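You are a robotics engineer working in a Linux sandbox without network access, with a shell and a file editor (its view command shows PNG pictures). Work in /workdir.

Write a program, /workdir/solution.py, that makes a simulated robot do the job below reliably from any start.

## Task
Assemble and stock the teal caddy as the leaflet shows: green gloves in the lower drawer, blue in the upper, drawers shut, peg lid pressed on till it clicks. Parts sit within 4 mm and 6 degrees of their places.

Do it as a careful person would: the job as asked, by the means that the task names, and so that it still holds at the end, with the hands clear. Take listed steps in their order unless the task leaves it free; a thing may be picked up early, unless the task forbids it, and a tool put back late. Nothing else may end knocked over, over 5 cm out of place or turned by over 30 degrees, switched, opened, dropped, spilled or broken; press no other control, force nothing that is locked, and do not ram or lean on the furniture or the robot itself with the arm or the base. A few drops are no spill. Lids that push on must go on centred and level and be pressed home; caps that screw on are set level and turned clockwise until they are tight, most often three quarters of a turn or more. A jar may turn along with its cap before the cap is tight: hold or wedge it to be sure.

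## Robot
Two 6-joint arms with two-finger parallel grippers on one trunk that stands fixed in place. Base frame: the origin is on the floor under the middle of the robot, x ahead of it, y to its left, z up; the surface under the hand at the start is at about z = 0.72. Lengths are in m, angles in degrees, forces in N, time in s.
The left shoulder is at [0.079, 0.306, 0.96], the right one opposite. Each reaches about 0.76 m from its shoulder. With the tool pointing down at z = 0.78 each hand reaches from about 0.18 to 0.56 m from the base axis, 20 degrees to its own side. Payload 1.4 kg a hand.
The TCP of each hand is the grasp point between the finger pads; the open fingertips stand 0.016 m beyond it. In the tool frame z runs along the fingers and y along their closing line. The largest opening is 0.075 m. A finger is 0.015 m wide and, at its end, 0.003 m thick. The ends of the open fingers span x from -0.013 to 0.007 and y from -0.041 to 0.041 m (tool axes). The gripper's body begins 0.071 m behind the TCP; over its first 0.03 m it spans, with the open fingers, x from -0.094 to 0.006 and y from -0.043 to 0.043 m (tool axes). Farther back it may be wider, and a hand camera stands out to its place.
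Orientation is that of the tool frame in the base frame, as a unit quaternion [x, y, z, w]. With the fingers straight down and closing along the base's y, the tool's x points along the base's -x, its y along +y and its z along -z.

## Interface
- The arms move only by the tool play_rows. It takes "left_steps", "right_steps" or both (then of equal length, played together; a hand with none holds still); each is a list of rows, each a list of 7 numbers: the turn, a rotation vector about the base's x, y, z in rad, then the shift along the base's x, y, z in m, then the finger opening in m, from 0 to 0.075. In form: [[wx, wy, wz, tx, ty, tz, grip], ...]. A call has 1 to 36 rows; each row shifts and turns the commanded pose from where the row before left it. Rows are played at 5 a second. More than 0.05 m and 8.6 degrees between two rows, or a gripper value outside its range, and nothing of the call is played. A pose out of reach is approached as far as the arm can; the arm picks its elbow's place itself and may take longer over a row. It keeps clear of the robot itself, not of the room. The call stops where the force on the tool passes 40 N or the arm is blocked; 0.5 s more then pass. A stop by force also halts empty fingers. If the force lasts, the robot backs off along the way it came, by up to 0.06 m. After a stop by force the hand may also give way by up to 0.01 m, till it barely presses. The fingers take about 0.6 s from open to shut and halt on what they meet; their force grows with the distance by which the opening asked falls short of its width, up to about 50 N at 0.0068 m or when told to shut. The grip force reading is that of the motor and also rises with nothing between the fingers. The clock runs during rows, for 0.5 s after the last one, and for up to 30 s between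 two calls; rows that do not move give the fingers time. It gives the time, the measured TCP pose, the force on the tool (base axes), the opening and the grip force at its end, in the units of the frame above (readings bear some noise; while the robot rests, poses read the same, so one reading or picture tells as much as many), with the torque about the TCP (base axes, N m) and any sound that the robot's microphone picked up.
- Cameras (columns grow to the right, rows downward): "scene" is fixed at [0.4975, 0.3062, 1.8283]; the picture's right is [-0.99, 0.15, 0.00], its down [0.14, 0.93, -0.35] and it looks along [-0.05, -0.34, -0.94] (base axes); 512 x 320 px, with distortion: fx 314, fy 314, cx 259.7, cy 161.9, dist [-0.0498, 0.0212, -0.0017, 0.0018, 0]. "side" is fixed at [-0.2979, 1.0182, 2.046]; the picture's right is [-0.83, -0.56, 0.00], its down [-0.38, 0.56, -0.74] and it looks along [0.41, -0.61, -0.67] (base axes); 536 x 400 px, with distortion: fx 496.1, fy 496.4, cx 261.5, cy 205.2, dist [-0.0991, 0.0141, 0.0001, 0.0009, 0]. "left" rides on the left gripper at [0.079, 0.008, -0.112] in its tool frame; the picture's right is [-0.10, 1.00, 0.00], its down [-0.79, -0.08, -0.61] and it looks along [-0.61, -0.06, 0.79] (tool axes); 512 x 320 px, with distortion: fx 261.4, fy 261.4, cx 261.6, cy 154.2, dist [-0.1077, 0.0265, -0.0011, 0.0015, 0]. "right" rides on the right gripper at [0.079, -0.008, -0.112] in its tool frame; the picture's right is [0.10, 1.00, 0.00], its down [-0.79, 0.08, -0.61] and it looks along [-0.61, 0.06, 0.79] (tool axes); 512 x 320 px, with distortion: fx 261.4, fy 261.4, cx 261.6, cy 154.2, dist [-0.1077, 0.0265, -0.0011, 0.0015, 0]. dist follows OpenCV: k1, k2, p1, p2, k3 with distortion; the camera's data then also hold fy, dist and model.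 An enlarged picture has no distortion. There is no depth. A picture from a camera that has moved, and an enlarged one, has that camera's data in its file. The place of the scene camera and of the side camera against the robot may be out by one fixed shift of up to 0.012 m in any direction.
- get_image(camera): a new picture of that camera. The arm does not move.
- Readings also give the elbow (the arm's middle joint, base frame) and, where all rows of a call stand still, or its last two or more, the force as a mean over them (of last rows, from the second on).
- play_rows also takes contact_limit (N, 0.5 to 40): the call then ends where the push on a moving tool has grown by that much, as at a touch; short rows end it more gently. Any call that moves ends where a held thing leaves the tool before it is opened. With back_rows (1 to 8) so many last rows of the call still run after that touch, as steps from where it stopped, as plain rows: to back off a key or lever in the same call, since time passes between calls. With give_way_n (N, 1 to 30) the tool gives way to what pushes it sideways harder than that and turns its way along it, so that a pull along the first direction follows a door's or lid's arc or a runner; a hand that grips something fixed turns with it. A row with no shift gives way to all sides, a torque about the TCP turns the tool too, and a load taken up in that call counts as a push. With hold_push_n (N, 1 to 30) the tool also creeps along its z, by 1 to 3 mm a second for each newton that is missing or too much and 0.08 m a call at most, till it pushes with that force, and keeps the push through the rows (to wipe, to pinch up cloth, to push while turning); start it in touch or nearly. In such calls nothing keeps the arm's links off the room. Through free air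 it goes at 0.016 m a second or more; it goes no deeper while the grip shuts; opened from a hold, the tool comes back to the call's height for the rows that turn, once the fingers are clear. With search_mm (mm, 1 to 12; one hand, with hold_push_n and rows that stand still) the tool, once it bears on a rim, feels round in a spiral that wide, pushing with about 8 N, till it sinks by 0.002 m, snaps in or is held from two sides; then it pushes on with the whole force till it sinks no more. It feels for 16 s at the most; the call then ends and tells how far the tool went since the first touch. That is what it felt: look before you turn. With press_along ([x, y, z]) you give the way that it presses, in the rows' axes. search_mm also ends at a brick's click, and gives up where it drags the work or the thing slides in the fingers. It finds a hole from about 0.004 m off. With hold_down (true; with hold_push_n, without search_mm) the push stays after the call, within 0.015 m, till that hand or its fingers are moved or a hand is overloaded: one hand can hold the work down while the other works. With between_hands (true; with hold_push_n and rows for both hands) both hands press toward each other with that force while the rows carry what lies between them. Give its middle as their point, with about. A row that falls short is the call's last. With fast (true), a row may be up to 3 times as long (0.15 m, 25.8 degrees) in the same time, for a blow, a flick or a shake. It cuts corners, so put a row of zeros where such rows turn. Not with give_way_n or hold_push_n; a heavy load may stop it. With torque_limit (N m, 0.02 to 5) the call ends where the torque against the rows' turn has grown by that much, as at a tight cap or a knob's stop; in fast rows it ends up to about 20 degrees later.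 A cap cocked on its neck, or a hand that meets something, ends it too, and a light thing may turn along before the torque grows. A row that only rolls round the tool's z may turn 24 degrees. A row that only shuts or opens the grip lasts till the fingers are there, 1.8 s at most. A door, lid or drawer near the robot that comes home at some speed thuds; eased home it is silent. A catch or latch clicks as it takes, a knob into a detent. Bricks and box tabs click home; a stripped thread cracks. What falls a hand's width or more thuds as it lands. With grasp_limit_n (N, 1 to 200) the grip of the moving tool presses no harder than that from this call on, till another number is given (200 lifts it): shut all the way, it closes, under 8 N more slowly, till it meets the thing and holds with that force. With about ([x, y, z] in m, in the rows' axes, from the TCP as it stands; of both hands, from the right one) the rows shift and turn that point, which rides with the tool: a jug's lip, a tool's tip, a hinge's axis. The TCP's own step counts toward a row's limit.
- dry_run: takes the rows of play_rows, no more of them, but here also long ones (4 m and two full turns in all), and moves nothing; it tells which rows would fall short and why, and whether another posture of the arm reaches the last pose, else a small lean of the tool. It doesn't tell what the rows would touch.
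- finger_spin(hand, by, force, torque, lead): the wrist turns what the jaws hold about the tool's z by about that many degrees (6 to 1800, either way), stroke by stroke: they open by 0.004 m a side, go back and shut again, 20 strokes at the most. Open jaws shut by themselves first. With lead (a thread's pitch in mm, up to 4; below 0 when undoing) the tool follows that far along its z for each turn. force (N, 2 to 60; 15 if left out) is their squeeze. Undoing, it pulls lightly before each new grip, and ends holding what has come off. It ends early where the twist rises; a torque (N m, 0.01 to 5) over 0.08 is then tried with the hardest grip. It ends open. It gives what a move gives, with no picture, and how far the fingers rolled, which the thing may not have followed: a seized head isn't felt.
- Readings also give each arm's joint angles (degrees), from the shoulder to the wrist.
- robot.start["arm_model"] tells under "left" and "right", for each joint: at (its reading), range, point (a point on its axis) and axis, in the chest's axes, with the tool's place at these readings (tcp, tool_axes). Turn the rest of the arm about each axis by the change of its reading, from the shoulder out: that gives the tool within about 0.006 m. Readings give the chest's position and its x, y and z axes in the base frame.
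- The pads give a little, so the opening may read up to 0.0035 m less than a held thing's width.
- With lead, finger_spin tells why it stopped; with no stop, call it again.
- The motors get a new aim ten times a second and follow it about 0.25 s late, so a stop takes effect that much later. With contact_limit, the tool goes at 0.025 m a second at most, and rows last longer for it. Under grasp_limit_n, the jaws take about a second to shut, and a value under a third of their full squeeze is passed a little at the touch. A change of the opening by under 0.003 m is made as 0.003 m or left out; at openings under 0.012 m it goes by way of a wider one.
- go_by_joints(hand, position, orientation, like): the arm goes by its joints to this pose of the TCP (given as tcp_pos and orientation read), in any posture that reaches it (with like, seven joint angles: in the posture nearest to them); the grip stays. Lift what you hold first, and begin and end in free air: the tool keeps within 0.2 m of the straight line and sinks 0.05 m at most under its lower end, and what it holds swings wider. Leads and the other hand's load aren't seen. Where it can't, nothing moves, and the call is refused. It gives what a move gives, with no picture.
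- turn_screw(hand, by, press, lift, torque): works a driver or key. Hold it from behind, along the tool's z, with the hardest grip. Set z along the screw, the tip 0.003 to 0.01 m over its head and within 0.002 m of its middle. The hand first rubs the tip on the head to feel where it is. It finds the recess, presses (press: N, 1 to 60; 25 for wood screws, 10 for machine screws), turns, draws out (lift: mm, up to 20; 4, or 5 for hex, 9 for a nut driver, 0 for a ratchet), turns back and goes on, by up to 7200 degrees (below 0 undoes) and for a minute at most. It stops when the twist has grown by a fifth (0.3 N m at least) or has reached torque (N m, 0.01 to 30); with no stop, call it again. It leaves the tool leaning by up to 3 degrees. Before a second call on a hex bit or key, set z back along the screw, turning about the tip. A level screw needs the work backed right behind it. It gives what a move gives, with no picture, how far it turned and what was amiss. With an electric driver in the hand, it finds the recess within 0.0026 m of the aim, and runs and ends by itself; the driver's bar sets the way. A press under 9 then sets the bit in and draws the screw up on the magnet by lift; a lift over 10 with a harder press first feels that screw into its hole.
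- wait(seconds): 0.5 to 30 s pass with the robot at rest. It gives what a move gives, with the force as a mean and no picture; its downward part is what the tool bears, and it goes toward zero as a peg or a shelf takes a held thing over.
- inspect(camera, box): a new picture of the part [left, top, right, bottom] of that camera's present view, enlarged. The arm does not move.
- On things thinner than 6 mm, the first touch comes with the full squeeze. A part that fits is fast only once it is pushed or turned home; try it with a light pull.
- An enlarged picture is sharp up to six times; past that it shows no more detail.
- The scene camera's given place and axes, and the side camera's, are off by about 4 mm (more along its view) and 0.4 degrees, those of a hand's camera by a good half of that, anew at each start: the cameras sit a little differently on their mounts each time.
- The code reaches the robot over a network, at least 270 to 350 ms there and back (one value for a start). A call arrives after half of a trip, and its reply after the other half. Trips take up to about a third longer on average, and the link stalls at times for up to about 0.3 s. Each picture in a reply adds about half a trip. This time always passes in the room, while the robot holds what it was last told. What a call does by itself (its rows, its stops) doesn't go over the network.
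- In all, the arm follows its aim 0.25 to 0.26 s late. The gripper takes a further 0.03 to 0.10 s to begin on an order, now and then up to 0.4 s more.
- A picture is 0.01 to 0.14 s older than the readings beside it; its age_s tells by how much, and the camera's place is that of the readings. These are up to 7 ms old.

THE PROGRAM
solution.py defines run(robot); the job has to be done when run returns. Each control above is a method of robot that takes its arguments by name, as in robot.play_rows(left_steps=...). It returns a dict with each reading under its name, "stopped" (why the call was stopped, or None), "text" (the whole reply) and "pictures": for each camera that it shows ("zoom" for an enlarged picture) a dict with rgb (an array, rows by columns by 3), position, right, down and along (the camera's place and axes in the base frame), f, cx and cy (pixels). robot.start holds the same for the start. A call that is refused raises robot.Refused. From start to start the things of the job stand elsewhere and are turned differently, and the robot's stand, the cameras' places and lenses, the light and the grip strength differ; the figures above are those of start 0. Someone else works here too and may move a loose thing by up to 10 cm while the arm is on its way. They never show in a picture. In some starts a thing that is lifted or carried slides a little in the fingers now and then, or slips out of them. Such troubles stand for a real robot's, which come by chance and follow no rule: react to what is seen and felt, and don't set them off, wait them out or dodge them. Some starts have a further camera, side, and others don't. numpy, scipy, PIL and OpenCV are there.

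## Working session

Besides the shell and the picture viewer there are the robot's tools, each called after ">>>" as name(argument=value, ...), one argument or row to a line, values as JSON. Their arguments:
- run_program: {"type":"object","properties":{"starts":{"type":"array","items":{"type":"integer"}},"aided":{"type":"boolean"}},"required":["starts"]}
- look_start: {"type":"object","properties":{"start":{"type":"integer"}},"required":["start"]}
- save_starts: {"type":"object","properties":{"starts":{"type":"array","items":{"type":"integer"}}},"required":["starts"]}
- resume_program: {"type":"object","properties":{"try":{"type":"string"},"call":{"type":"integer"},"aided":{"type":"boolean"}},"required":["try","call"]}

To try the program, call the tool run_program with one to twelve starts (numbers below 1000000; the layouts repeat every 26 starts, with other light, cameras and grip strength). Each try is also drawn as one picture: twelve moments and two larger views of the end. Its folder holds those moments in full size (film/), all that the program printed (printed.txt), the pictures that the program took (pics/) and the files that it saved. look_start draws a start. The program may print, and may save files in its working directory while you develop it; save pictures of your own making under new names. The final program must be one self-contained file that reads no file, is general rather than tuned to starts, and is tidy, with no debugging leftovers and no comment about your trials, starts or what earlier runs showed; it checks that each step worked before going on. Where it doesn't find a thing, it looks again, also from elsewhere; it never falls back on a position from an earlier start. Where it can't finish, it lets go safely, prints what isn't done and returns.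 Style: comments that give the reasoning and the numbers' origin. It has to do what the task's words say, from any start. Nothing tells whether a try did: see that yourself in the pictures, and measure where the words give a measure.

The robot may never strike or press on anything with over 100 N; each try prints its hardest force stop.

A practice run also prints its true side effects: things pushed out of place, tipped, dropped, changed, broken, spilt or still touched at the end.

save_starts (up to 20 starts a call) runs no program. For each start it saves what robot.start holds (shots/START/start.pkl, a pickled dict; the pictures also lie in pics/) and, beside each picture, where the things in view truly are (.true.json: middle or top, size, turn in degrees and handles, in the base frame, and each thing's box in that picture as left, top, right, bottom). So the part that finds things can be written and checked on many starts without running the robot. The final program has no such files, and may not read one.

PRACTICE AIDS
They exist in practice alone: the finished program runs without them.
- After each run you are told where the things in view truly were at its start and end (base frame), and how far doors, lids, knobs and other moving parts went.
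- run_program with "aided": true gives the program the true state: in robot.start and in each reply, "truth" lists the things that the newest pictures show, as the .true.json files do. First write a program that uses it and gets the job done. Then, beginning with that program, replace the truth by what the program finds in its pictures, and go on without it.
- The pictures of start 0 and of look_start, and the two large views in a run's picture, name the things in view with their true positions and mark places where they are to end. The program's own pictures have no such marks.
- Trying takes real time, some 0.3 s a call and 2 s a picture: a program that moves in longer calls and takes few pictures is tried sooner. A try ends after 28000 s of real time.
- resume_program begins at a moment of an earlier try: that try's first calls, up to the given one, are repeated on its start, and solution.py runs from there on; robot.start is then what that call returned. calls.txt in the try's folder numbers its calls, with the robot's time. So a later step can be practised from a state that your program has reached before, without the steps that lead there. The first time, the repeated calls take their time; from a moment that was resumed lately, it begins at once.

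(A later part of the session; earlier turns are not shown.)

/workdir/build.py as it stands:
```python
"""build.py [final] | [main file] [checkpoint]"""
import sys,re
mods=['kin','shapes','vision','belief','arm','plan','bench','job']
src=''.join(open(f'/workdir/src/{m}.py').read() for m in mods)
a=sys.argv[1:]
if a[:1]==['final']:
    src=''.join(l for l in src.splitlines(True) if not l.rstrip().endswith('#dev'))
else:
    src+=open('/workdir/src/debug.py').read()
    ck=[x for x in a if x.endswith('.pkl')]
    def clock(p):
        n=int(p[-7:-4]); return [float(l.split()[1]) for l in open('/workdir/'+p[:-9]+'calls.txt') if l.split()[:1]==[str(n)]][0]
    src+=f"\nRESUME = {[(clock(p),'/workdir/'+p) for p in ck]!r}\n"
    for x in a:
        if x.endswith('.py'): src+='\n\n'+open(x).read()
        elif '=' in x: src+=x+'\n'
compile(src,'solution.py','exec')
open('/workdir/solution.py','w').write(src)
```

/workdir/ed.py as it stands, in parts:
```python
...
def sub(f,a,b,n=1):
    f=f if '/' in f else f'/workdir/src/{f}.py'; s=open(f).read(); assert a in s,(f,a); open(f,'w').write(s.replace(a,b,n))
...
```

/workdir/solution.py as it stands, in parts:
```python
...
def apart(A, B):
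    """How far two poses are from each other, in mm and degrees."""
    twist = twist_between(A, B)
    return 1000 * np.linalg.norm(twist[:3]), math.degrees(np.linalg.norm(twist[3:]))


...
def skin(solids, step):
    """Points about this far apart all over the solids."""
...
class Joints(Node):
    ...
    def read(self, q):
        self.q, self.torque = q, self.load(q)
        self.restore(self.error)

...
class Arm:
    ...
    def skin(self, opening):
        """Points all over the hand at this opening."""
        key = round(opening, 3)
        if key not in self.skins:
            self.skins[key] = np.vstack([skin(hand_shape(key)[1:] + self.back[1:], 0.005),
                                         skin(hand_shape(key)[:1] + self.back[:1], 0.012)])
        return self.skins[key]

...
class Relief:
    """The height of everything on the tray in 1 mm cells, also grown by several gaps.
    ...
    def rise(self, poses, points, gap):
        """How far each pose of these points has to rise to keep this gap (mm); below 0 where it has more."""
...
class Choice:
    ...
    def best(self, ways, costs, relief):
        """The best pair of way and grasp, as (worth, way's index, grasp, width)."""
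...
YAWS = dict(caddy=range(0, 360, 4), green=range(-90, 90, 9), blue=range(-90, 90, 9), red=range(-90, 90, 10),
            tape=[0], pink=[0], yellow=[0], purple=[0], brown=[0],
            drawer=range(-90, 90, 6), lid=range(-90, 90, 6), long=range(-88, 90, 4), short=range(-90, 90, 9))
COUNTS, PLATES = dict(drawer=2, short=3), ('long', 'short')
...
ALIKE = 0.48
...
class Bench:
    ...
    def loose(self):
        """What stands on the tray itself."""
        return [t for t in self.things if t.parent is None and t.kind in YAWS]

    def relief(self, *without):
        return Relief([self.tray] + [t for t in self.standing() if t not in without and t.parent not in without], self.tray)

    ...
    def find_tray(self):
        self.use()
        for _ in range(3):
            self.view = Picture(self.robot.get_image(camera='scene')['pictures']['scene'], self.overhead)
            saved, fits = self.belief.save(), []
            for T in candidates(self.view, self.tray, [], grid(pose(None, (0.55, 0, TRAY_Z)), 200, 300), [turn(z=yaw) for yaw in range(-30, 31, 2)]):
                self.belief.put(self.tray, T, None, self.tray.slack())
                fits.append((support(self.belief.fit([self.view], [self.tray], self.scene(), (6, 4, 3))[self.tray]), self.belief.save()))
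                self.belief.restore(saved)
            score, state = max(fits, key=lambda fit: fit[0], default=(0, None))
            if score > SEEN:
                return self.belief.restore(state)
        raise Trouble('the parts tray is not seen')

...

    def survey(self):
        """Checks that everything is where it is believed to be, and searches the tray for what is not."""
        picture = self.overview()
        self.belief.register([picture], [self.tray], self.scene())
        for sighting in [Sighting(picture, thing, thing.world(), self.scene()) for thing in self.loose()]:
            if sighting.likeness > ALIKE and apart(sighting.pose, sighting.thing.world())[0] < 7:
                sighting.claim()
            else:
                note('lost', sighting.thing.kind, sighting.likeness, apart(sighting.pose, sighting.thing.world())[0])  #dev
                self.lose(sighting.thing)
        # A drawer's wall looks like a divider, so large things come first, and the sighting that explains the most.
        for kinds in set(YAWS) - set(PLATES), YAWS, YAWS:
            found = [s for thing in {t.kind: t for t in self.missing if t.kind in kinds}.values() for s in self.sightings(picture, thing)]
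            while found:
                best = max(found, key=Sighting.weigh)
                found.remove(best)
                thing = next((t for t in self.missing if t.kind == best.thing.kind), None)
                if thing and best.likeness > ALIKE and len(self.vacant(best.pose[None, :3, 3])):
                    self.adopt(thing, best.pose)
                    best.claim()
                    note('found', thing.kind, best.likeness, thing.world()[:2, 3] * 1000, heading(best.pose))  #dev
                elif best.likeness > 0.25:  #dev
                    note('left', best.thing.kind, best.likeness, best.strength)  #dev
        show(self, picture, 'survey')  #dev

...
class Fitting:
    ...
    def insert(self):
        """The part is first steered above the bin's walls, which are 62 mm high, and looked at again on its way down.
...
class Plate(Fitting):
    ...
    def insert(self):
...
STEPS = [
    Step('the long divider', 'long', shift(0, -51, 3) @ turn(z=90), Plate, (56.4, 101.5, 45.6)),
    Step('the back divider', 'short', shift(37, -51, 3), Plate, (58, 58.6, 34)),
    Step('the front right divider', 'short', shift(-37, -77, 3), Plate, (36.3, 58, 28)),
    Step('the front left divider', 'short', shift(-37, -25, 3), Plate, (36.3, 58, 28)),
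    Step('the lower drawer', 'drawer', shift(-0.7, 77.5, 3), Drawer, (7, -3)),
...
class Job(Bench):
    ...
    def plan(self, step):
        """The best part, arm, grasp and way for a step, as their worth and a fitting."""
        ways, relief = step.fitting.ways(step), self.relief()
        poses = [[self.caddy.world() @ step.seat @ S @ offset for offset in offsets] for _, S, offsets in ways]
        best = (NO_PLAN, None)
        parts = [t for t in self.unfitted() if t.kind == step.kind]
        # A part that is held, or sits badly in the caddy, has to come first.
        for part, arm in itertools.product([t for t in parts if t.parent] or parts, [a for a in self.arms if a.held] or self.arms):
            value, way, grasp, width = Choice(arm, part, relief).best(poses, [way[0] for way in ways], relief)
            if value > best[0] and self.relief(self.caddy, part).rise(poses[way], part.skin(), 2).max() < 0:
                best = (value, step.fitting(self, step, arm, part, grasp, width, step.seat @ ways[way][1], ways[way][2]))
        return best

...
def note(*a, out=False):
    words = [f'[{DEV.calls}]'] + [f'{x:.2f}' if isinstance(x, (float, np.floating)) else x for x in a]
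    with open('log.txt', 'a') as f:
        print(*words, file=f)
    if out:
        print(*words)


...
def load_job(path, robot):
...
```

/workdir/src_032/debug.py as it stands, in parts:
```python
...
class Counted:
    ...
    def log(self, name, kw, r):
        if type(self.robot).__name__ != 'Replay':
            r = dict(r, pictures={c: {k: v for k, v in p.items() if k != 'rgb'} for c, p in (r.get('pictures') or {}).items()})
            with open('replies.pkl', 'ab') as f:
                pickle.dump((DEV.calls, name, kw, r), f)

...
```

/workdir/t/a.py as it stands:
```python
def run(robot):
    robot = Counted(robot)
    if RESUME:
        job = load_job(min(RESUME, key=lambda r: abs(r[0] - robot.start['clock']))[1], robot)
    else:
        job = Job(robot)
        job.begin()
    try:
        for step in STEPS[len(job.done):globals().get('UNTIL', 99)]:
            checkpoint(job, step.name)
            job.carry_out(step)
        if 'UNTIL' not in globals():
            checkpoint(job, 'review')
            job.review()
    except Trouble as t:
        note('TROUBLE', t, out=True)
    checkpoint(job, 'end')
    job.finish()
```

View /workdir/runs/032_start183/o007_survey.jpg

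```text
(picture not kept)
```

```bash
cd /workdir && cat > /tmp/lk.py <<'E'
import glob,re,collections,numpy as np
F=collections.defaultdict(list);L=collections.defaultdict(list)
for f in sorted(glob.glob('runs/0[23]*/log.txt')):
    if f<'runs/028': continue
    for l in open(f):
        w=l.split()
        if len(w)>3 and w[1]=='found': F[w[2]].append((float(w[3]),f[5:17]))
        if len(w)>3 and w[1]=='left' and w[2] in 'caddy green blue red tape pink yellow purple brown drawer lid long short': L[w[2]].append(float(w[3]))
for k,v in F.items(): print(k,len(v),sorted(v)[:4],'median',np.median([a for a,_ in v]),'left',sorted(L[k])[-5:])
E
python3 /tmp/lk.py; cat sv.py ovs.py
```

```text
caddy 32 [(0.54, '032_start183'), (0.55, '032_start190'), (0.62, '031_start168'), (0.63, '030_start132')] median 0.69 left []
green 34 [(0.67, '028_start110'), (0.67, '029_start110'), (0.68, '028_start110'), (0.69, '031_start168')] median 0.725 left []
yellow 32 [(0.75, '031_start163'), (0.76, '028_start110'), (0.76, '029_start110'), (0.77, '030_start132')] median 0.795 left []
red 32 [(0.65, '031_start163'), (0.66, '030_start137'), (0.67, '032_start183'), (0.67, '032_start200')] median 0.73 left []
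purple 32 [(0.78, '030_start142'), (0.79, '030_start132'), (0.79, '032_start196'), (0.8, '029_start110')] median 0.82 left []
blue 32 [(0.63, '028_start110'), (0.63, '029_start110'), (0.66, '031_start169'), (0.66, '032_start199')] median 0.69 left []
lid 32 [(0.62, '029_start110'), (0.64, '028_start110'), (0.77, '029_start116'), (0.8, '030_start142')] median 0.84 left [0.48, 0.49, 0.49, 0.52, 0.52]
tape 32 [(0.85, '032_start190'), (0.86, '032_start183'), (0.86, '032_start187'), (0.86, '032_start189')] median 0.89 left []
drawer 67 [(0.53, '028_start110'), (0.59, '032_start190'), (0.6, '029_start110'), (0.6, '032_start190')] median 0.77 left [0.36, 0.37, 0.37, 0.53, 0.54]
brown 32 [(0.7, '028_start110'), (0.7, '029_start110'), (0.73, '031_start169'), (0.76, '028_start106')] median 0.79 left []
pink 32 [(0.71, '032_start196'), (0.73, '031_start158'), (0.75, '028_start104'), (0.75, '029_start104')] median 0.795 left [0.26, 0.26, 0.26, 0.26, 0.26]
long 32 [(0.79, '031_start156'), (0.83, '028_start110'), (0.83, '029_start110'), (0.83, '030_start142')] median 0.88 left [0.6, 0.6, 0.62, 0.62, 0.68]
short 97 [(0.55, '032_start183'), (0.81, '030_start137'), (0.82, '031_start156'), (0.83, '030_start137')] median 0.89 left [0.54, 0.59, 0.65, 0.71, 0.88]
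"""sv.py [runs...]: offline survey on recorded pictures; compares with the layout"""
import os; os.environ['OMP_NUM_THREADS']=os.environ['OPENBLAS_NUM_THREADS']='1'
from ovs import *
cv2.setNumThreads(0)
def one(d):
    log=[]; ns['note']=lambda *a,out=False: log.append(a)
    t=time.time(); job,pic=opened(d); job.survey()
    c=job.tray.world(); bad=[m.kind+' missing' for m in job.missing]; low=[]; es=[0]
    for a in log:
        if a[0]=='found':
            kind,score,p,h=a[1:5]; e=min(np.hypot(*(p-c[:2,3]*1000-np.subtract(q,(-90,205)))) for q in LAY[kind]); low.append((round(float(score),2),kind)); es.append(e)
            if e>9 or (len(YAWS[kind])>1 and abs((h+90)%180-90 if kind not in('drawer','caddy') else h)>4): bad.append(f'{kind} {score:.2f} off {e:.0f} {h:.0f}')
    return ' '.join(map(str,(d,'%.0fs'%(time.time()-t),*[f'{k}:{s}' for s,k in sorted(low)[:3]],bad or '',[(k,round(l,2),round(s,1)) for l,k,s in sorted([(float(a[2]),a[1],float(a[3])) for a in log if a[0]=='left'])[::-1][:2]],'err %.1f'%np.max(es))))
with multiprocessing.Pool(2) as p:
    for l in p.imap(one,sys.argv[1:] or RUNS): print(l,flush=True)
"""Caches tray fit + overview of recorded runs, for survey tests."""
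from off import *
from replay import Replay
import io
ns['note']=lambda *a,out=False: None; ns['DEV'].show=False
def stand(n):
    n%=26
    for k,v in {0:(0,4,15),1:(1,3,11),2:(2,),5:(5,9,16,20,24),6:(6,17,19,25),7:(7,8,22,23),12:(10,12,14,21),13:(13,),18:(18,)}.items():
        if n in v: return STANDS[k]
def opened(d):
    r=Replay('/workdir/runs/'+d); job=Job(Counted(r)); job.find_tray(); pic=job.overview(); job.overview=lambda: pic
    return job,pic
RUNS=sorted(os.path.basename(d) for p in ('018','026','027') for d in glob.glob(f'/workdir/runs/{p}_*') if d[-10:]!='026_start2')
if __name__=='__main__':
    ims=[]
    for d in RUNS:
        job,pic=opened(d); x,y=stand(int(d.split('start')[1]))
        print(d,(job.tray.world()[:2,3]*1000-(x-90,y+205)).round(),round(heading(job.tray.world()),1),job.overhead.world()[:3,3].round(2),pic.size)
        ims.append(cv2.resize(pic.raw['rgb'][:,:,::-1],None,fx=.55,fy=.55,interpolation=cv2.INTER_AREA))
    montage(ims,'/workdir/v/ovs.jpg',4)
```

```bash
cd /workdir && cat ed.py && python3 - <<'E'
from ed import *
sub('job',"""            if value > best[0] and self.relief(self.caddy, part).rise(poses[way], part.skin(), 2).max() < 0:
""","""            others = Relief([t for t in self.loose() if t not in (self.caddy, part)], self.tray)
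            if value > best[0] and others.rise(poses[way], part.skin(), 2).max() < 0.004:
""")
sub('bench',"""        for kinds in set(YAWS) - set(PLATES), YAWS, YAWS:
""","""        for kinds, bar in (set(YAWS) - set(PLATES), least), (YAWS, 0.7), (YAWS, 0.7), (YAWS, least):
""")
sub('bench',"if thing and best.likeness > ALIKE and len(","if thing and best.likeness > bar and len(")
sub('bench',"def survey(self):","def survey(self, least=ALIKE):")
sub('bench',"if sighting.likeness > ALIKE and apart(","if sighting.likeness > least and apart(")
sub('job',"""        for _ in range(3):
            if self.missing:
                self.survey()
""","""        for least in ALIKE, ALIKE - 0.05, ALIKE - 0.1:
            if self.missing:
                self.survey(least)
""")
E
python3 build.py t/a.py && cat > /tmp/d1.py <<'E'
import sys; sys.path.insert(0,'/workdir')
exec(open('/workdir/solution.py').read().replace("open('log.txt', 'a')","open('/tmp/log.txt','a')"))
for p in sys.argv[1:]:
    job = load_job(p, None)
    step = STEPS[len(job.done)]
    print(p, step.name, job.plan(step)[0])
E
python3 /tmp/d1.py runs/032_start189/ck173.pkl runs/032_start187/ck174.pkl runs/032_start183/ck200.pkl; python3 sv.py 032_start183 032_start190 032_start192
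```

```text
"""Helpers for editing the sources: from ed import *"""
def sub(f,a,b,n=1):
    f=f if '/' in f else f'/workdir/src/{f}.py'; s=open(f).read(); assert a in s,(f,a); open(f,'w').write(s.replace(a,b,n))
def span(f,a,b,new):
    f=f if '/' in f else f'/workdir/src/{f}.py'; s=open(f).read(); i=s.index(a); j=s.index(b,i) if b else len(s); open(f,'w').write(s[:i]+new+s[j:])
runs/032_start189/ck173.pkl the lower drawer 1.2349999999999997
runs/032_start187/ck174.pkl the lower drawer 0.7657481405143818
runs/032_start183/ck200.pkl the lower drawer 0.7860163394768225
032_start183 19s caddy:0.54 red:0.67 drawer:0.68  [('short', 0.55, 2.7), ('short', 0.55, 2.7)] err 3.4
032_start190 15s caddy:0.55 drawer:0.59 drawer:0.6  [('long', 0.59, 2.9), ('long', 0.57, 2.6)] err 5.1
032_start192 26s caddy:0.65 blue:0.69 red:0.7  [('long', 0.46, 2.4), ('long', 0.45, 2.4)] err 4.2
```

>>> run_program(
  starts=[208,209,210,211,212,213,214,215,216,217,218,219],
  aided=true,
)

```text
start 208: the program ran to its end; ended at 1132 s after 529 calls; force stops 0; side effects: none; picture: runs/033_start208/film.png
truly, at the start (base frame, m): long divider middle [0.62, -0.26, 0.753], turned 0.0 degrees; short divider middle [0.455, -0.12, 0.747], turned -90.0 degrees; short divider middle [0.455, -0.162, 0.747], turned -90.0 degrees; short divider middle [0.455, -0.204, 0.747], turned -90.0 degrees; white drawer middle [0.615, 0.27, 0.746], turned -90.0 degrees; white drawer middle [0.615, 0.143, 0.746], turned -90.0 degrees; green glove bundle middle [0.43, 0.275, 0.734], turned -90.0 degrees; blue glove bundle middle [0.43, 0.18, 0.734], turned -90.0 degrees; plaster tape roll middle [0.405, 0.1, 0.736], turned -90.0 degrees; pink lotion bottle middle [0.48, -0.385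, 0.78], turned -90.0 degrees; red dressing carton middle [0.48, -0.305, 0.764], turned -90.0 degrees; brown antiseptic bottle middle [0.395, -0.255, 0.763], turned -90.0 degrees; yellow cotton bud tub middle [0.395, -0.32, 0.764], turned -90.0 degrees; purple gauze roll middle [0.395, -0.39, 0.761], turned -90.0 degrees; peg lid middle [0.625, -0.36, 0.746], turned -90.0 degrees; grey parts tray middle [0.53, -0.055, 0.729], turned -90.0 degrees
truly, at the end (base frame, m): long divider middle [0.587, -0.11, 0.757], turned 90.0 degrees; short divider middle [0.624, -0.109, 0.751], turned -90.0 degrees; short divider middle [0.55, -0.083, 0.751], turned -90.0 degrees; short divider middle [0.549, -0.136, 0.751], turned -90.0 degrees; white drawer middle [0.574, 0.017, 0.8], turned -90.0 degrees; white drawer middle [0.575, 0.018, 0.75], turned -90.0 degrees; green glove bundle middle [0.583, 0.019, 0.742], turned -90.0 degrees; blue glove bundle middle [0.585, 0.02, 0.792], turned -89.0 degrees; plaster tape roll middle [0.587, 0.019, 0.846], turned -91.0 degrees; pink lotion bottle middle [0.625, -0.069, 0.784], turned -90.0 degrees; red dressing carton middle [0.625, -0.146, 0.768], turned -90.0 degrees; brown antiseptic bottle middle [0.55, -0.057, 0.767], turned -90.0 degrees; yellow cotton bud tub middle [0.547, -0.11, 0.768], turned -90.0 degrees; purple gauze roll middle [0.551, -0.162, 0.765], turned -90.0 degrees; peg lid middle [0.586, 0.019, 0.847], turned -90.0 degrees
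Attempt 1 at the blue gloves: the tape is not where it was.

start 209: the program ran to its end; ended at 1127 s after 510 calls; force stops 0; side effects: none; picture: runs/033_start209/film.png
truly, at the start (base frame, m): long divider middle [0.62, -0.31, 0.753], turned 0.0 degrees; short divider middle [0.455, -0.17, 0.747], turned -90.0 degrees; short divider middle [0.455, -0.212, 0.747], turned -90.0 degrees; short divider middle [0.455, -0.254, 0.747], turned -90.0 degrees; white drawer middle [0.615, 0.22, 0.746], turned -90.0 degrees; white drawer middle [0.615, 0.093, 0.746], turned -90.0 degrees; green glove bundle middle [0.43, 0.225, 0.734], turned -90.0 degrees; blue glove bundle middle [0.43, 0.13, 0.734], turned -90.0 degrees; plaster tape roll middle [0.405, 0.05, 0.736], turned -90.0 degrees; pink lotion bottle middle [0.48, -0.435, 0.78], turned -90.0 degrees; red dressing carton middle [0.48, -0.355, 0.764], turned -90.0 degrees; brown antiseptic bottle middle [0.395, -0.305, 0.763], turned -90.0 degrees; yellow cotton bud tub middle [0.395, -0.37, 0.764], turned -90.0 degrees; purple gauze roll middle [0.395, -0.44, 0.761], turned -90.0 degrees; peg lid middle [0.625, -0.41, 0.746], turned -90.0 degrees; grey parts tray middle [0.53, -0.105, 0.729], turned -90.0 degrees
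truly, at the end (base frame, m): long divider middle [0.582, -0.158, 0.757], turned 90.0 degrees; short divider middle [0.619, -0.158, 0.751], turned -90.0 degrees; short divider middle [0.545, -0.184, 0.751], turned -90.0 degrees; short divider middle [0.546, -0.132, 0.751], turned -90.0 degrees; white drawer middle [0.571, -0.028, 0.8], turned -91.0 degrees; white drawer middle [0.571, -0.028, 0.75], turned -91.0 degrees; green glove bundle middle [0.578, -0.029, 0.742], turned -91.0 degrees; blue glove bundle middle [0.582, -0.027, 0.792], turned -90.0 degrees; plaster tape roll middle [0.582, -0.031, 0.846], turned -90.0 degrees; pink lotion bottle middle [0.618, -0.117, 0.784], turned -86.0 degrees; red dressing carton middle [0.619, -0.199, 0.768], turned -90.0 degrees; brown antiseptic bottle middle [0.546, -0.11, 0.767], turned -91.0 degrees; yellow cotton bud tub middle [0.543, -0.158, 0.768], turned -90.0 degrees; purple gauze roll middle [0.543, -0.211, 0.765], turned -91.0 degrees; peg lid middle [0.582, -0.03, 0.847], turned -91.0 degrees
Attempt 1 at the pink bottle: the right arm was stopped: stopped in row 9 (right hand): the held thing left the tool; the commanded pose is now the measured one.

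start 210: the program ran to its end; ended at 1170 s after 559 calls; force stops 0; side effects: none; picture: runs/033_start210/film.png
truly, at the start (base frame, m): long divider middle [0.67, -0.36, 0.753], turned 0.0 degrees; short divider middle [0.505, -0.22, 0.747], turned -90.0 degrees; short divider middle [0.505, -0.262, 0.747], turned -90.0 degrees; short divider middle [0.505, -0.304, 0.747], turned -90.0 degrees; white drawer middle [0.665, 0.17, 0.746], turned -90.0 degrees; white drawer middle [0.665, 0.043, 0.746], turned -90.0 degrees; green glove bundle middle [0.48, 0.175, 0.734], turned -90.0 degrees; blue glove bundle middle [0.48, 0.08, 0.734], turned -90.0 degrees; plaster tape roll middle [0.455, 0.0, 0.736], turned -90.0 degrees; pink lotion bottle middle [0.53, -0.485, 0.78], turned -90.0 degrees; red dressing carton middle [0.53, -0.405, 0.764], turned -90.0 degrees; brown antiseptic bottle middle [0.445, -0.355, 0.763], turned -90.0 degrees; yellow cotton bud tub middle [0.445, -0.42, 0.764], turned -90.0 degrees; purple gauze roll middle [0.445, -0.49, 0.761], turned -90.0 degrees; peg lid middle [0.675, -0.46, 0.746], turned -90.0 degrees; grey parts tray middle [0.58, -0.155, 0.729], turned -90.0 degrees
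truly, at the end (base frame, m): long divider middle [0.631, -0.21, 0.757], turned 90.0 degrees; short divider middle [0.595, -0.184, 0.751], turned -90.0 degrees; short divider middle [0.669, -0.211, 0.751], turned -90.0 degrees; short divider middle [0.594, -0.236, 0.751], turned -90.0 degrees; white drawer middle [0.619, -0.081, 0.75], turned -91.0 degrees; white drawer middle [0.618, -0.082, 0.8], turned -92.0 degrees; green glove bundle middle [0.629, -0.082, 0.742], turned -90.0 degrees; blue glove bundle middle [0.627, -0.081, 0.792], turned -90.0 degrees; plaster tape roll middle [0.632, -0.082, 0.846], turned -89.0 degrees; pink lotion bottle middle [0.669, -0.171, 0.784], turned -90.0 degrees; red dressing carton middle [0.668, -0.248, 0.768], turned -90.0 degrees; brown antiseptic bottle middle [0.594, -0.159, 0.767], turned -90.0 degrees; yellow cotton bud tub middle [0.595, -0.212, 0.768], turned -90.0 degrees; purple gauze roll middle [0.593, -0.263, 0.765], turned -91.0 degrees; peg lid middle [0.632, -0.082, 0.847], turned -90.0 degrees
Attempt 1 at the blue gloves: the tape is not where it was.

start 211: the program ran to its end; ended at 1169 s after 541 calls; force stops 0; side effects: none; picture: runs/033_start211/film.png
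truly, at the start (base frame, m): long divider middle [0.62, -0.31, 0.753], turned 0.0 degrees; short divider middle [0.455, -0.17, 0.747], turned -90.0 degrees; short divider middle [0.455, -0.212, 0.747], turned -90.0 degrees; short divider middle [0.455, -0.254, 0.747], turned -90.0 degrees; white drawer middle [0.615, 0.22, 0.746], turned -90.0 degrees; white drawer middle [0.615, 0.093, 0.746], turned -90.0 degrees; green glove bundle middle [0.43, 0.225, 0.734], turned -90.0 degrees; blue glove bundle middle [0.43, 0.13, 0.734], turned -90.0 degrees; plaster tape roll middle [0.405, 0.05, 0.736], turned -90.0 degrees; pink lotion bottle middle [0.48, -0.435, 0.78], turned -90.0 degrees; red dressing carton middle [0.48, -0.355, 0.764], turned -90.0 degrees; brown antiseptic bottle middle [0.395, -0.305, 0.763], turned -90.0 degrees; yellow cotton bud tub middle [0.395, -0.37, 0.764], turned -90.0 degrees; purple gauze roll middle [0.395, -0.44, 0.761], turned -90.0 degrees; peg lid middle [0.625, -0.41, 0.746], turned -90.0 degrees; grey parts tray middle [0.53, -0.105, 0.729], turned -90.0 degrees
truly, at the end (base frame, m): long divider middle [0.607, -0.147, 0.757], turned 90.0 degrees; short divider middle [0.57, -0.122, 0.751], turned -89.0 degrees; short divider middle [0.644, -0.147, 0.751], turned -90.0 degrees; short divider middle [0.57, -0.174, 0.751], turned -90.0 degrees; white drawer middle [0.593, -0.017, 0.8], turned -90.0 degrees; white drawer middle [0.594, -0.018, 0.75], turned -90.0 degrees; green glove bundle middle [0.602, -0.019, 0.742], turned -90.0 degrees; blue glove bundle middle [0.604, -0.018, 0.792], turned -89.0 degrees; plaster tape roll middle [0.606, -0.019, 0.846], turned -90.0 degrees; pink lotion bottle middle [0.643,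 -0.107, 0.784], turned -90.0 degrees; red dressing carton middle [0.644, -0.186, 0.768], turned -90.0 degrees; brown antiseptic bottle middle [0.569, -0.096, 0.767], turned -90.0 degrees; yellow cotton bud tub middle [0.567, -0.149, 0.768], turned -89.0 degrees; purple gauze roll middle [0.569, -0.201, 0.765], turned -86.0 degrees; peg lid middle [0.606, -0.019, 0.847], turned -89.0 degrees
Attempt 1 at the lower drawer: the drawer is not where it was.
Attempt 1 at the upper drawer: the drawer is not where it was.

start 212: the program ran to its end; ended at 1085 s after 520 calls; force stops 0; side effects: none; picture: runs/033_start212/film.png
truly, at the start (base frame, m): long divider middle [0.62, -0.26, 0.753], turned 0.0 degrees; short divider middle [0.455, -0.12, 0.747], turned -90.0 degrees; short divider middle [0.455, -0.162, 0.747], turned -90.0 degrees; short divider middle [0.455, -0.204, 0.747], turned -90.0 degrees; white drawer middle [0.615, 0.27, 0.746], turned -90.0 degrees; white drawer middle [0.615, 0.143, 0.746], turned -90.0 degrees; green glove bundle middle [0.43, 0.275, 0.734], turned -90.0 degrees; blue glove bundle middle [0.43, 0.18, 0.734], turned -90.0 degrees; plaster tape roll middle [0.405, 0.1, 0.736], turned -90.0 degrees; pink lotion bottle middle [0.48, -0.385, 0.78], turned -90.0 degrees; red dressing carton middle [0.48, -0.305, 0.764], turned -90.0 degrees; brown antiseptic bottle middle [0.395, -0.255, 0.763], turned -90.0 degrees; yellow cotton bud tub middle [0.395, -0.32, 0.764], turned -90.0 degrees; purple gauze roll middle [0.395, -0.39, 0.761], turned -90.0 degrees; peg lid middle [0.625, -0.36, 0.746], turned -90.0 degrees; grey parts tray middle [0.53, -0.055, 0.729], turned -90.0 degrees
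truly, at the end (base frame, m): long divider middle [0.582, -0.106, 0.757], turned 90.0 degrees; short divider middle [0.619, -0.106, 0.751], turned -90.0 degrees; short divider middle [0.545, -0.131, 0.751], turned -91.0 degrees; short divider middle [0.546, -0.08, 0.751], turned -91.0 degrees; white drawer middle [0.571, 0.023, 0.75], turned -91.0 degrees; white drawer middle [0.572, 0.023, 0.8], turned -90.0 degrees; green glove bundle middle [0.579, 0.021, 0.742], turned -91.0 degrees; blue glove bundle middle [0.58, 0.026, 0.792], turned -91.0 degrees; plaster tape roll middle [0.582, 0.023, 0.846], turned -90.0 degrees; pink lotion bottle middle [0.621, -0.066, 0.784], turned -90.0 degrees; red dressing carton middle [0.619, -0.144, 0.768], turned -91.0 degrees; brown antiseptic bottle middle [0.545, -0.054, 0.767], turned -91.0 degrees; yellow cotton bud tub middle [0.546, -0.106, 0.768], turned -91.0 degrees; purple gauze roll middle [0.544, -0.159, 0.765], turned -91.0 degrees; peg lid middle [0.583, 0.023, 0.847], turned -90.0 degrees

start 213: the program ran to its end; ended at 1052 s after 495 calls; force stops 0; side effects: none; picture: runs/033_start213/film.png
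truly, at the start (base frame, m): long divider middle [0.62, -0.21, 0.753], turned 0.0 degrees; short divider middle [0.455, -0.07, 0.747], turned -90.0 degrees; short divider middle [0.455, -0.112, 0.747], turned -90.0 degrees; short divider middle [0.455, -0.154, 0.747], turned -90.0 degrees; white drawer middle [0.615, 0.32, 0.746], turned -90.0 degrees; white drawer middle [0.615, 0.193, 0.746], turned -90.0 degrees; green glove bundle middle [0.43, 0.325, 0.734], turned -90.0 degrees; blue glove bundle middle [0.43, 0.23, 0.734], turned -90.0 degrees; plaster tape roll middle [0.405, 0.15, 0.736], turned -90.0 degrees; pink lotion bottle middle [0.48, -0.335, 0.78], turned -90.0 degrees; red dressing carton middle [0.48, -0.255, 0.764], turned -90.0 degrees; brown antiseptic bottle middle [0.395, -0.205, 0.763], turned -90.0 degrees; yellow cotton bud tub middle [0.395, -0.27, 0.764], turned -90.0 degrees; purple gauze roll middle [0.395, -0.34, 0.761], turned -90.0 degrees; peg lid middle [0.625, -0.31, 0.746], turned -90.0 degrees; grey parts tray middle [0.53, -0.005, 0.729], turned -90.0 degrees
truly, at the end (base frame, m): long divider middle [0.585, -0.077, 0.757], turned 90.0 degrees; short divider middle [0.622, -0.077, 0.751], turned -90.0 degrees; short divider middle [0.548, -0.051, 0.751], turned -90.0 degrees; short divider middle [0.548, -0.102, 0.751], turned -90.0 degrees; white drawer middle [0.573, 0.051, 0.75], turned -90.0 degrees; white drawer middle [0.573, 0.051, 0.8], turned -90.0 degrees; green glove bundle middle [0.581, 0.053, 0.742], turned -90.0 degrees; blue glove bundle middle [0.584, 0.051, 0.792], turned -89.0 degrees; plaster tape roll middle [0.584, 0.052, 0.846], turned -90.0 degrees; pink lotion bottle middle [0.623, -0.036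, 0.784], turned -89.0 degrees; red dressing carton middle [0.622, -0.114, 0.768], turned -90.0 degrees; brown antiseptic bottle middle [0.548, -0.025, 0.767], turned -91.0 degrees; yellow cotton bud tub middle [0.546, -0.077, 0.768], turned -90.0 degrees; purple gauze roll middle [0.548, -0.128, 0.765], turned -90.0 degrees; peg lid middle [0.584, 0.052, 0.847], turned -90.0 degrees
Attempt 1 at the lower drawer: the left arm was stopped: stopped in row 7 (left hand): the held thing left the tool; the commanded pose is now the measured one.

start 214: the program ran to its end; ended at 1167 s after 572 calls; force stops 0; side effects: none; picture: runs/033_start214/film.png
truly, at the start (base frame, m): long divider middle [0.67, -0.31, 0.753], turned 0.0 degrees; short divider middle [0.505, -0.17, 0.747], turned -90.0 degrees; short divider middle [0.505, -0.212, 0.747], turned -90.0 degrees; short divider middle [0.505, -0.254, 0.747], turned -90.0 degrees; white drawer middle [0.665, 0.22, 0.746], turned -90.0 degrees; white drawer middle [0.665, 0.093, 0.746], turned -90.0 degrees; green glove bundle middle [0.48, 0.225, 0.734], turned -90.0 degrees; blue glove bundle middle [0.48, 0.13, 0.734], turned -90.0 degrees; plaster tape roll middle [0.455, 0.05, 0.736], turned -90.0 degrees; pink lotion bottle middle [0.53, -0.435, 0.78], turned -90.0 degrees; red dressing carton middle [0.53, -0.355, 0.764], turned -90.0 degrees; brown antiseptic bottle middle [0.445, -0.305, 0.763], turned -90.0 degrees; yellow cotton bud tub middle [0.445, -0.37, 0.764], turned -90.0 degrees; purple gauze roll middle [0.445, -0.44, 0.761], turned -90.0 degrees; peg lid middle [0.675, -0.41, 0.746], turned -90.0 degrees; grey parts tray middle [0.58, -0.105, 0.729], turned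 -90.0 degrees
truly, at the end (base frame, m): long divider middle [0.64, -0.155, 0.757], turned 91.0 degrees; short divider middle [0.676, -0.155, 0.751], turned -88.0 degrees; short divider middle [0.602, -0.13, 0.751], turned -89.0 degrees; short divider middle [0.603, -0.182, 0.751], turned -89.0 degrees; white drawer middle [0.624, -0.026, 0.75], turned -89.0 degrees; white drawer middle [0.623, -0.027, 0.8], turned -90.0 degrees; green glove bundle middle [0.635, -0.028, 0.742], turned -89.0 degrees; blue glove bundle middle [0.634, -0.023, 0.792], turned -89.0 degrees; plaster tape roll middle [0.637, -0.027, 0.846], turned -88.0 degrees; pink lotion bottle middle [0.677, -0.115, 0.784], turned -89.0 degrees; red dressing carton middle [0.679, -0.192, 0.768], turned -88.0 degrees; brown antiseptic bottle middle [0.602, -0.104, 0.767], turned -89.0 degrees; yellow cotton bud tub middle [0.602, -0.156, 0.768], turned -89.0 degrees; purple gauze roll middle [0.602, -0.208, 0.765], turned -91.0 degrees; peg lid middle [0.637, -0.027, 0.847], turned -89.0 degrees

start 215: the program ran to its end; ended at 1301 s after 618 calls; force stops 0; side effects: none; picture: runs/033_start215/film.png
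truly, at the start (base frame, m): long divider middle [0.67, -0.21, 0.753], turned 0.0 degrees; short divider middle [0.505, -0.07, 0.747], turned -90.0 degrees; short divider middle [0.505, -0.112, 0.747], turned -90.0 degrees; short divider middle [0.505, -0.154, 0.747], turned -90.0 degrees; white drawer middle [0.665, 0.32, 0.746], turned -90.0 degrees; white drawer middle [0.665, 0.193, 0.746], turned -90.0 degrees; green glove bundle middle [0.48, 0.325, 0.734], turned -90.0 degrees; blue glove bundle middle [0.48, 0.23, 0.734], turned -90.0 degrees; plaster tape roll middle [0.455, 0.15, 0.736], turned -90.0 degrees; pink lotion bottle middle [0.53, -0.335, 0.78], turned -90.0 degrees; red dressing carton middle [0.53, -0.255, 0.764], turned -90.0 degrees; brown antiseptic bottle middle [0.445, -0.205, 0.763], turned -90.0 degrees; yellow cotton bud tub middle [0.445, -0.27, 0.764], turned -90.0 degrees; purple gauze roll middle [0.445, -0.34, 0.761], turned -90.0 degrees; peg lid middle [0.675, -0.31, 0.746], turned -90.0 degrees; grey parts tray middle [0.58, -0.005, 0.729], turned -90.0 degrees
truly, at the end (base frame, m): long divider middle [0.65, -0.084, 0.757], turned 95.0 degrees; short divider middle [0.507, -0.069, 0.747], turned -90.0 degrees; short divider middle [0.688, -0.081, 0.751], turned -84.0 degrees; short divider middle [0.508, -0.154, 0.747], turned -90.0 degrees; white drawer middle [0.667, 0.321, 0.746], turned -90.0 degrees; white drawer middle [0.668, 0.194, 0.746], turned -90.0 degrees; green glove bundle middle [0.482, 0.325, 0.734], turned -90.0 degrees; blue glove bundle middle [0.483, 0.23, 0.734], turned -90.0 degrees; plaster tape roll middle [0.458, 0.15, 0.736], turned -90.0 degrees; pink lotion bottle middle [0.533, -0.335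, 0.78], turned -90.0 degrees; red dressing carton middle [0.533, -0.255, 0.764], turned -90.0 degrees; brown antiseptic bottle middle [0.448, -0.205, 0.763], turned -90.0 degrees; yellow cotton bud tub middle [0.448, -0.27, 0.764], turned -90.0 degrees; purple gauze roll middle [0.448, -0.34, 0.761], turned -90.0 degrees; peg lid middle [0.678, -0.309, 0.746], turned -90.0 degrees
Attempt 1 at the back divider: the part is not seen in its place.
Attempt 2 at the back divider: the divider does not go into its slots.
Attempt 3 at the back divider: the divider does not go into its slots.
Attempt 4 at the back divider: the divider does not go into its slots.
Attempt 5 at the back divider: the divider does not go into its slots.
Attempt 6 at the back divider: the divider does not go into its slots.
[611] TROUBLE the back divider could not be fitted

start 216: the program ran to its end; ended at 1090 s after 518 calls; force stops 0; side effects: none; picture: runs/033_start216/film.png
truly, at the start (base frame, m): long divider middle [0.67, -0.21, 0.753], turned 0.0 degrees; short divider middle [0.505, -0.07, 0.747], turned -90.0 degrees; short divider middle [0.505, -0.112, 0.747], turned -90.0 degrees; short divider middle [0.505, -0.154, 0.747], turned -90.0 degrees; white drawer middle [0.665, 0.32, 0.746], turned -90.0 degrees; white drawer middle [0.665, 0.193, 0.746], turned -90.0 degrees; green glove bundle middle [0.48, 0.325, 0.734], turned -90.0 degrees; blue glove bundle middle [0.48, 0.23, 0.734], turned -90.0 degrees; plaster tape roll middle [0.455, 0.15, 0.736], turned -90.0 degrees; pink lotion bottle middle [0.53, -0.335, 0.78], turned -90.0 degrees; red dressing carton middle [0.53, -0.255, 0.764], turned -90.0 degrees; brown antiseptic bottle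 middle [0.445, -0.205, 0.763], turned -90.0 degrees; yellow cotton bud tub middle [0.445, -0.27, 0.764], turned -90.0 degrees; purple gauze roll middle [0.445, -0.34, 0.761], turned -90.0 degrees; peg lid middle [0.675, -0.31, 0.746], turned -90.0 degrees; grey parts tray middle [0.58, -0.005, 0.729], turned -90.0 degrees
truly, at the end (base frame, m): long divider middle [0.634, -0.083, 0.757], turned 91.0 degrees; short divider middle [0.597, -0.11, 0.751], turned -89.0 degrees; short divider middle [0.671, -0.083, 0.751], turned -89.0 degrees; short divider middle [0.597, -0.058, 0.751], turned -89.0 degrees; white drawer middle [0.62, 0.044, 0.8], turned -89.0 degrees; white drawer middle [0.62, 0.045, 0.75], turned -89.0 degrees; green glove bundle middle [0.628, 0.045, 0.742], turned -89.0 degrees; blue glove bundle middle [0.632, 0.045, 0.792], turned -89.0 degrees; plaster tape roll middle [0.63, 0.045, 0.846], turned -89.0 degrees; pink lotion bottle middle [0.67, -0.044, 0.784], turned -90.0 degrees; red dressing carton middle [0.671, -0.122, 0.768], turned -89.0 degrees; brown antiseptic bottle middle [0.596, -0.033, 0.767], turned -89.0 degrees; yellow cotton bud tub middle [0.596, -0.084, 0.768], turned -89.0 degrees; purple gauze roll middle [0.598, -0.135, 0.765], turned -89.0 degrees; peg lid middle [0.631, 0.044, 0.847], turned -89.0 degrees

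start 217: the program ran to its end; ended at 1256 s after 595 calls; force stops 0; side effects: none; picture: runs/033_start217/film.png
truly, at the start (base frame, m): long divider middle [0.62, -0.21, 0.753], turned 0.0 degrees; short divider middle [0.455, -0.07, 0.747], turned -90.0 degrees; short divider middle [0.455, -0.112, 0.747], turned -90.0 degrees; short divider middle [0.455, -0.154, 0.747], turned -90.0 degrees; white drawer middle [0.615, 0.32, 0.746], turned -90.0 degrees; white drawer middle [0.615, 0.193, 0.746], turned -90.0 degrees; green glove bundle middle [0.43, 0.325, 0.734], turned -90.0 degrees; blue glove bundle middle [0.43, 0.23, 0.734], turned -90.0 degrees; plaster tape roll middle [0.405, 0.15, 0.736], turned -90.0 degrees; pink lotion bottle middle [0.48, -0.335, 0.78], turned -90.0 degrees; red dressing carton middle [0.48, -0.255, 0.764], turned -90.0 degrees; brown antiseptic bottle middle [0.395, -0.205, 0.763], turned -90.0 degrees; yellow cotton bud tub middle [0.395, -0.27, 0.764], turned -90.0 degrees; purple gauze roll middle [0.395, -0.34, 0.761], turned -90.0 degrees; peg lid middle [0.625, -0.31, 0.746], turned -90.0 degrees; grey parts tray middle [0.53, -0.005, 0.729], turned -90.0 degrees
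truly, at the end (base frame, m): long divider middle [0.595, -0.072, 0.757], turned 90.0 degrees; short divider middle [0.558, -0.098, 0.751], turned -89.0 degrees; short divider middle [0.632, -0.072, 0.751], turned -89.0 degrees; short divider middle [0.558, -0.046, 0.751], turned -90.0 degrees; white drawer middle [0.582, 0.057, 0.8], turned -90.0 degrees; white drawer middle [0.582, 0.056, 0.75], turned -90.0 degrees; green glove bundle middle [0.59, 0.056, 0.742], turned -89.0 degrees; blue glove bundle middle [0.593, 0.057, 0.792], turned -91.0 degrees; plaster tape roll middle [0.595, 0.056, 0.846], turned -90.0 degrees; pink lotion bottle middle [0.634, -0.032, 0.784], turned -90.0 degrees; red dressing carton middle [0.632, -0.109, 0.768], turned -89.0 degrees; brown antiseptic bottle middle [0.558, -0.022, 0.767], turned -90.0 degrees; yellow cotton bud tub middle [0.554, -0.074, 0.768], turned -90.0 degrees; purple gauze roll middle [0.559, -0.124, 0.765], turned -91.0 degrees; peg lid middle [0.594, 0.056, 0.847], turned -90.0 degrees
Attempt 1 at the upper drawer: the drawer is not where it was.
Attempt 1 at the yellow tub: the right arm was stopped: row 2 (row 2: the arm would meet the other arm; short by 0.003 m and 0.0 degrees).
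Attempt 2 at the yellow tub: the left arm was stopped: stopped in row 2 (left hand): the arm was blocked (arm near the other arm); the commanded pose is now the measured one.

start 218: the program ran to its end; ended at 1137 s after 512 calls; force stops 0; side effects: none; picture: runs/033_start218/film.png
truly, at the start (base frame, m): long divider middle [0.57, -0.21, 0.753], turned 0.0 degrees; short divider middle [0.405, -0.07, 0.747], turned -90.0 degrees; short divider middle [0.405, -0.112, 0.747], turned -90.0 degrees; short divider middle [0.405, -0.154, 0.747], turned -90.0 degrees; white drawer middle [0.565, 0.32, 0.746], turned -90.0 degrees; white drawer middle [0.565, 0.193, 0.746], turned -90.0 degrees; green glove bundle middle [0.38, 0.325, 0.734], turned -90.0 degrees; blue glove bundle middle [0.38, 0.23, 0.734], turned -90.0 degrees; plaster tape roll middle [0.355, 0.15, 0.736], turned -90.0 degrees; pink lotion bottle middle [0.43, -0.335, 0.78], turned -90.0 degrees; red dressing carton middle [0.43, -0.255, 0.764], turned -90.0 degrees; brown antiseptic bottle middle [0.345, -0.205, 0.763], turned -90.0 degrees; yellow cotton bud tub middle [0.345, -0.27, 0.764], turned -90.0 degrees; purple gauze roll middle [0.345, -0.34, 0.761], turned -90.0 degrees; peg lid middle [0.575, -0.31, 0.746], turned -90.0 degrees; grey parts tray middle [0.48, -0.005, 0.729], turned -90.0 degrees
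truly, at the end (base frame, m): long divider middle [0.585, -0.081, 0.757], turned 89.0 degrees; short divider middle [0.548, -0.107, 0.751], turned -91.0 degrees; short divider middle [0.622, -0.081, 0.751], turned -90.0 degrees; short divider middle [0.548, -0.054, 0.751], turned -91.0 degrees; white drawer middle [0.574, 0.049, 0.75], turned -91.0 degrees; white drawer middle [0.575, 0.047, 0.8], turned -91.0 degrees; green glove bundle middle [0.581, 0.049, 0.742], turned -90.0 degrees; blue glove bundle middle [0.585, 0.051, 0.792], turned -90.0 degrees; plaster tape roll middle [0.585, 0.048, 0.846], turned -89.0 degrees; pink lotion bottle middle [0.624, -0.042, 0.784], turned -91.0 degrees; red dressing carton middle [0.622, -0.118, 0.768], turned -91.0 degrees; brown antiseptic bottle middle [0.548, -0.029, 0.767], turned -91.0 degrees; yellow cotton bud tub middle [0.547, -0.083, 0.768], turned -91.0 degrees; purple gauze roll middle [0.546, -0.133, 0.765], turned -93.0 degrees; peg lid middle [0.586, 0.048, 0.847], turned -90.0 degrees
Attempt 1 at the tape roll: the tape is not where it was.

start 219: the program ran to its end; ended at 1139 s after 536 calls; force stops 0; side effects: none; picture: runs/033_start219/film.png
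truly, at the start (base frame, m): long divider middle [0.62, -0.31, 0.753], turned 0.0 degrees; short divider middle [0.455, -0.17, 0.747], turned -90.0 degrees; short divider middle [0.455, -0.212, 0.747], turned -90.0 degrees; short divider middle [0.455, -0.254, 0.747], turned -90.0 degrees; white drawer middle [0.615, 0.22, 0.746], turned -90.0 degrees; white drawer middle [0.615, 0.093, 0.746], turned -90.0 degrees; green glove bundle middle [0.43, 0.225, 0.734], turned -90.0 degrees; blue glove bundle middle [0.43, 0.13, 0.734], turned -90.0 degrees; plaster tape roll middle [0.405, 0.05, 0.736], turned -90.0 degrees; pink lotion bottle middle [0.48, -0.435, 0.78], turned -90.0 degrees; red dressing carton middle [0.48, -0.355, 0.764], turned -90.0 degrees; brown antiseptic bottle middle [0.395, -0.305, 0.763], turned -90.0 degrees; yellow cotton bud tub middle [0.395, -0.37, 0.764], turned -90.0 degrees; purple gauze roll middle [0.395, -0.44, 0.761], turned -90.0 degrees; peg lid middle [0.625, -0.41, 0.746], turned -90.0 degrees; grey parts tray middle [0.53, -0.105, 0.729], turned -90.0 degrees
truly, at the end (base frame, m): long divider middle [0.595, -0.151, 0.757], turned 89.0 degrees; short divider middle [0.559, -0.125, 0.751], turned -90.0 degrees; short divider middle [0.632, -0.153, 0.751], turned -91.0 degrees; short divider middle [0.558, -0.177, 0.751], turned -91.0 degrees; white drawer middle [0.585, -0.023, 0.75], turned -91.0 degrees; white drawer middle [0.585, -0.023, 0.8], turned -90.0 degrees; green glove bundle middle [0.591, -0.019, 0.742], turned -86.0 degrees; blue glove bundle middle [0.596, -0.024, 0.792], turned -91.0 degrees; plaster tape roll middle [0.596, -0.024, 0.846], turned -90.0 degrees; pink lotion bottle middle [0.633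, -0.113, 0.784], turned -91.0 degrees; red dressing carton middle [0.633, -0.19, 0.768], turned -91.0 degrees; brown antiseptic bottle middle [0.559, -0.099, 0.767], turned -91.0 degrees; yellow cotton bud tub middle [0.558, -0.152, 0.768], turned -90.0 degrees; purple gauze roll middle [0.558, -0.205, 0.765], turned -91.0 degrees; peg lid middle [0.597, -0.024, 0.847], turned -91.0 degrees
```

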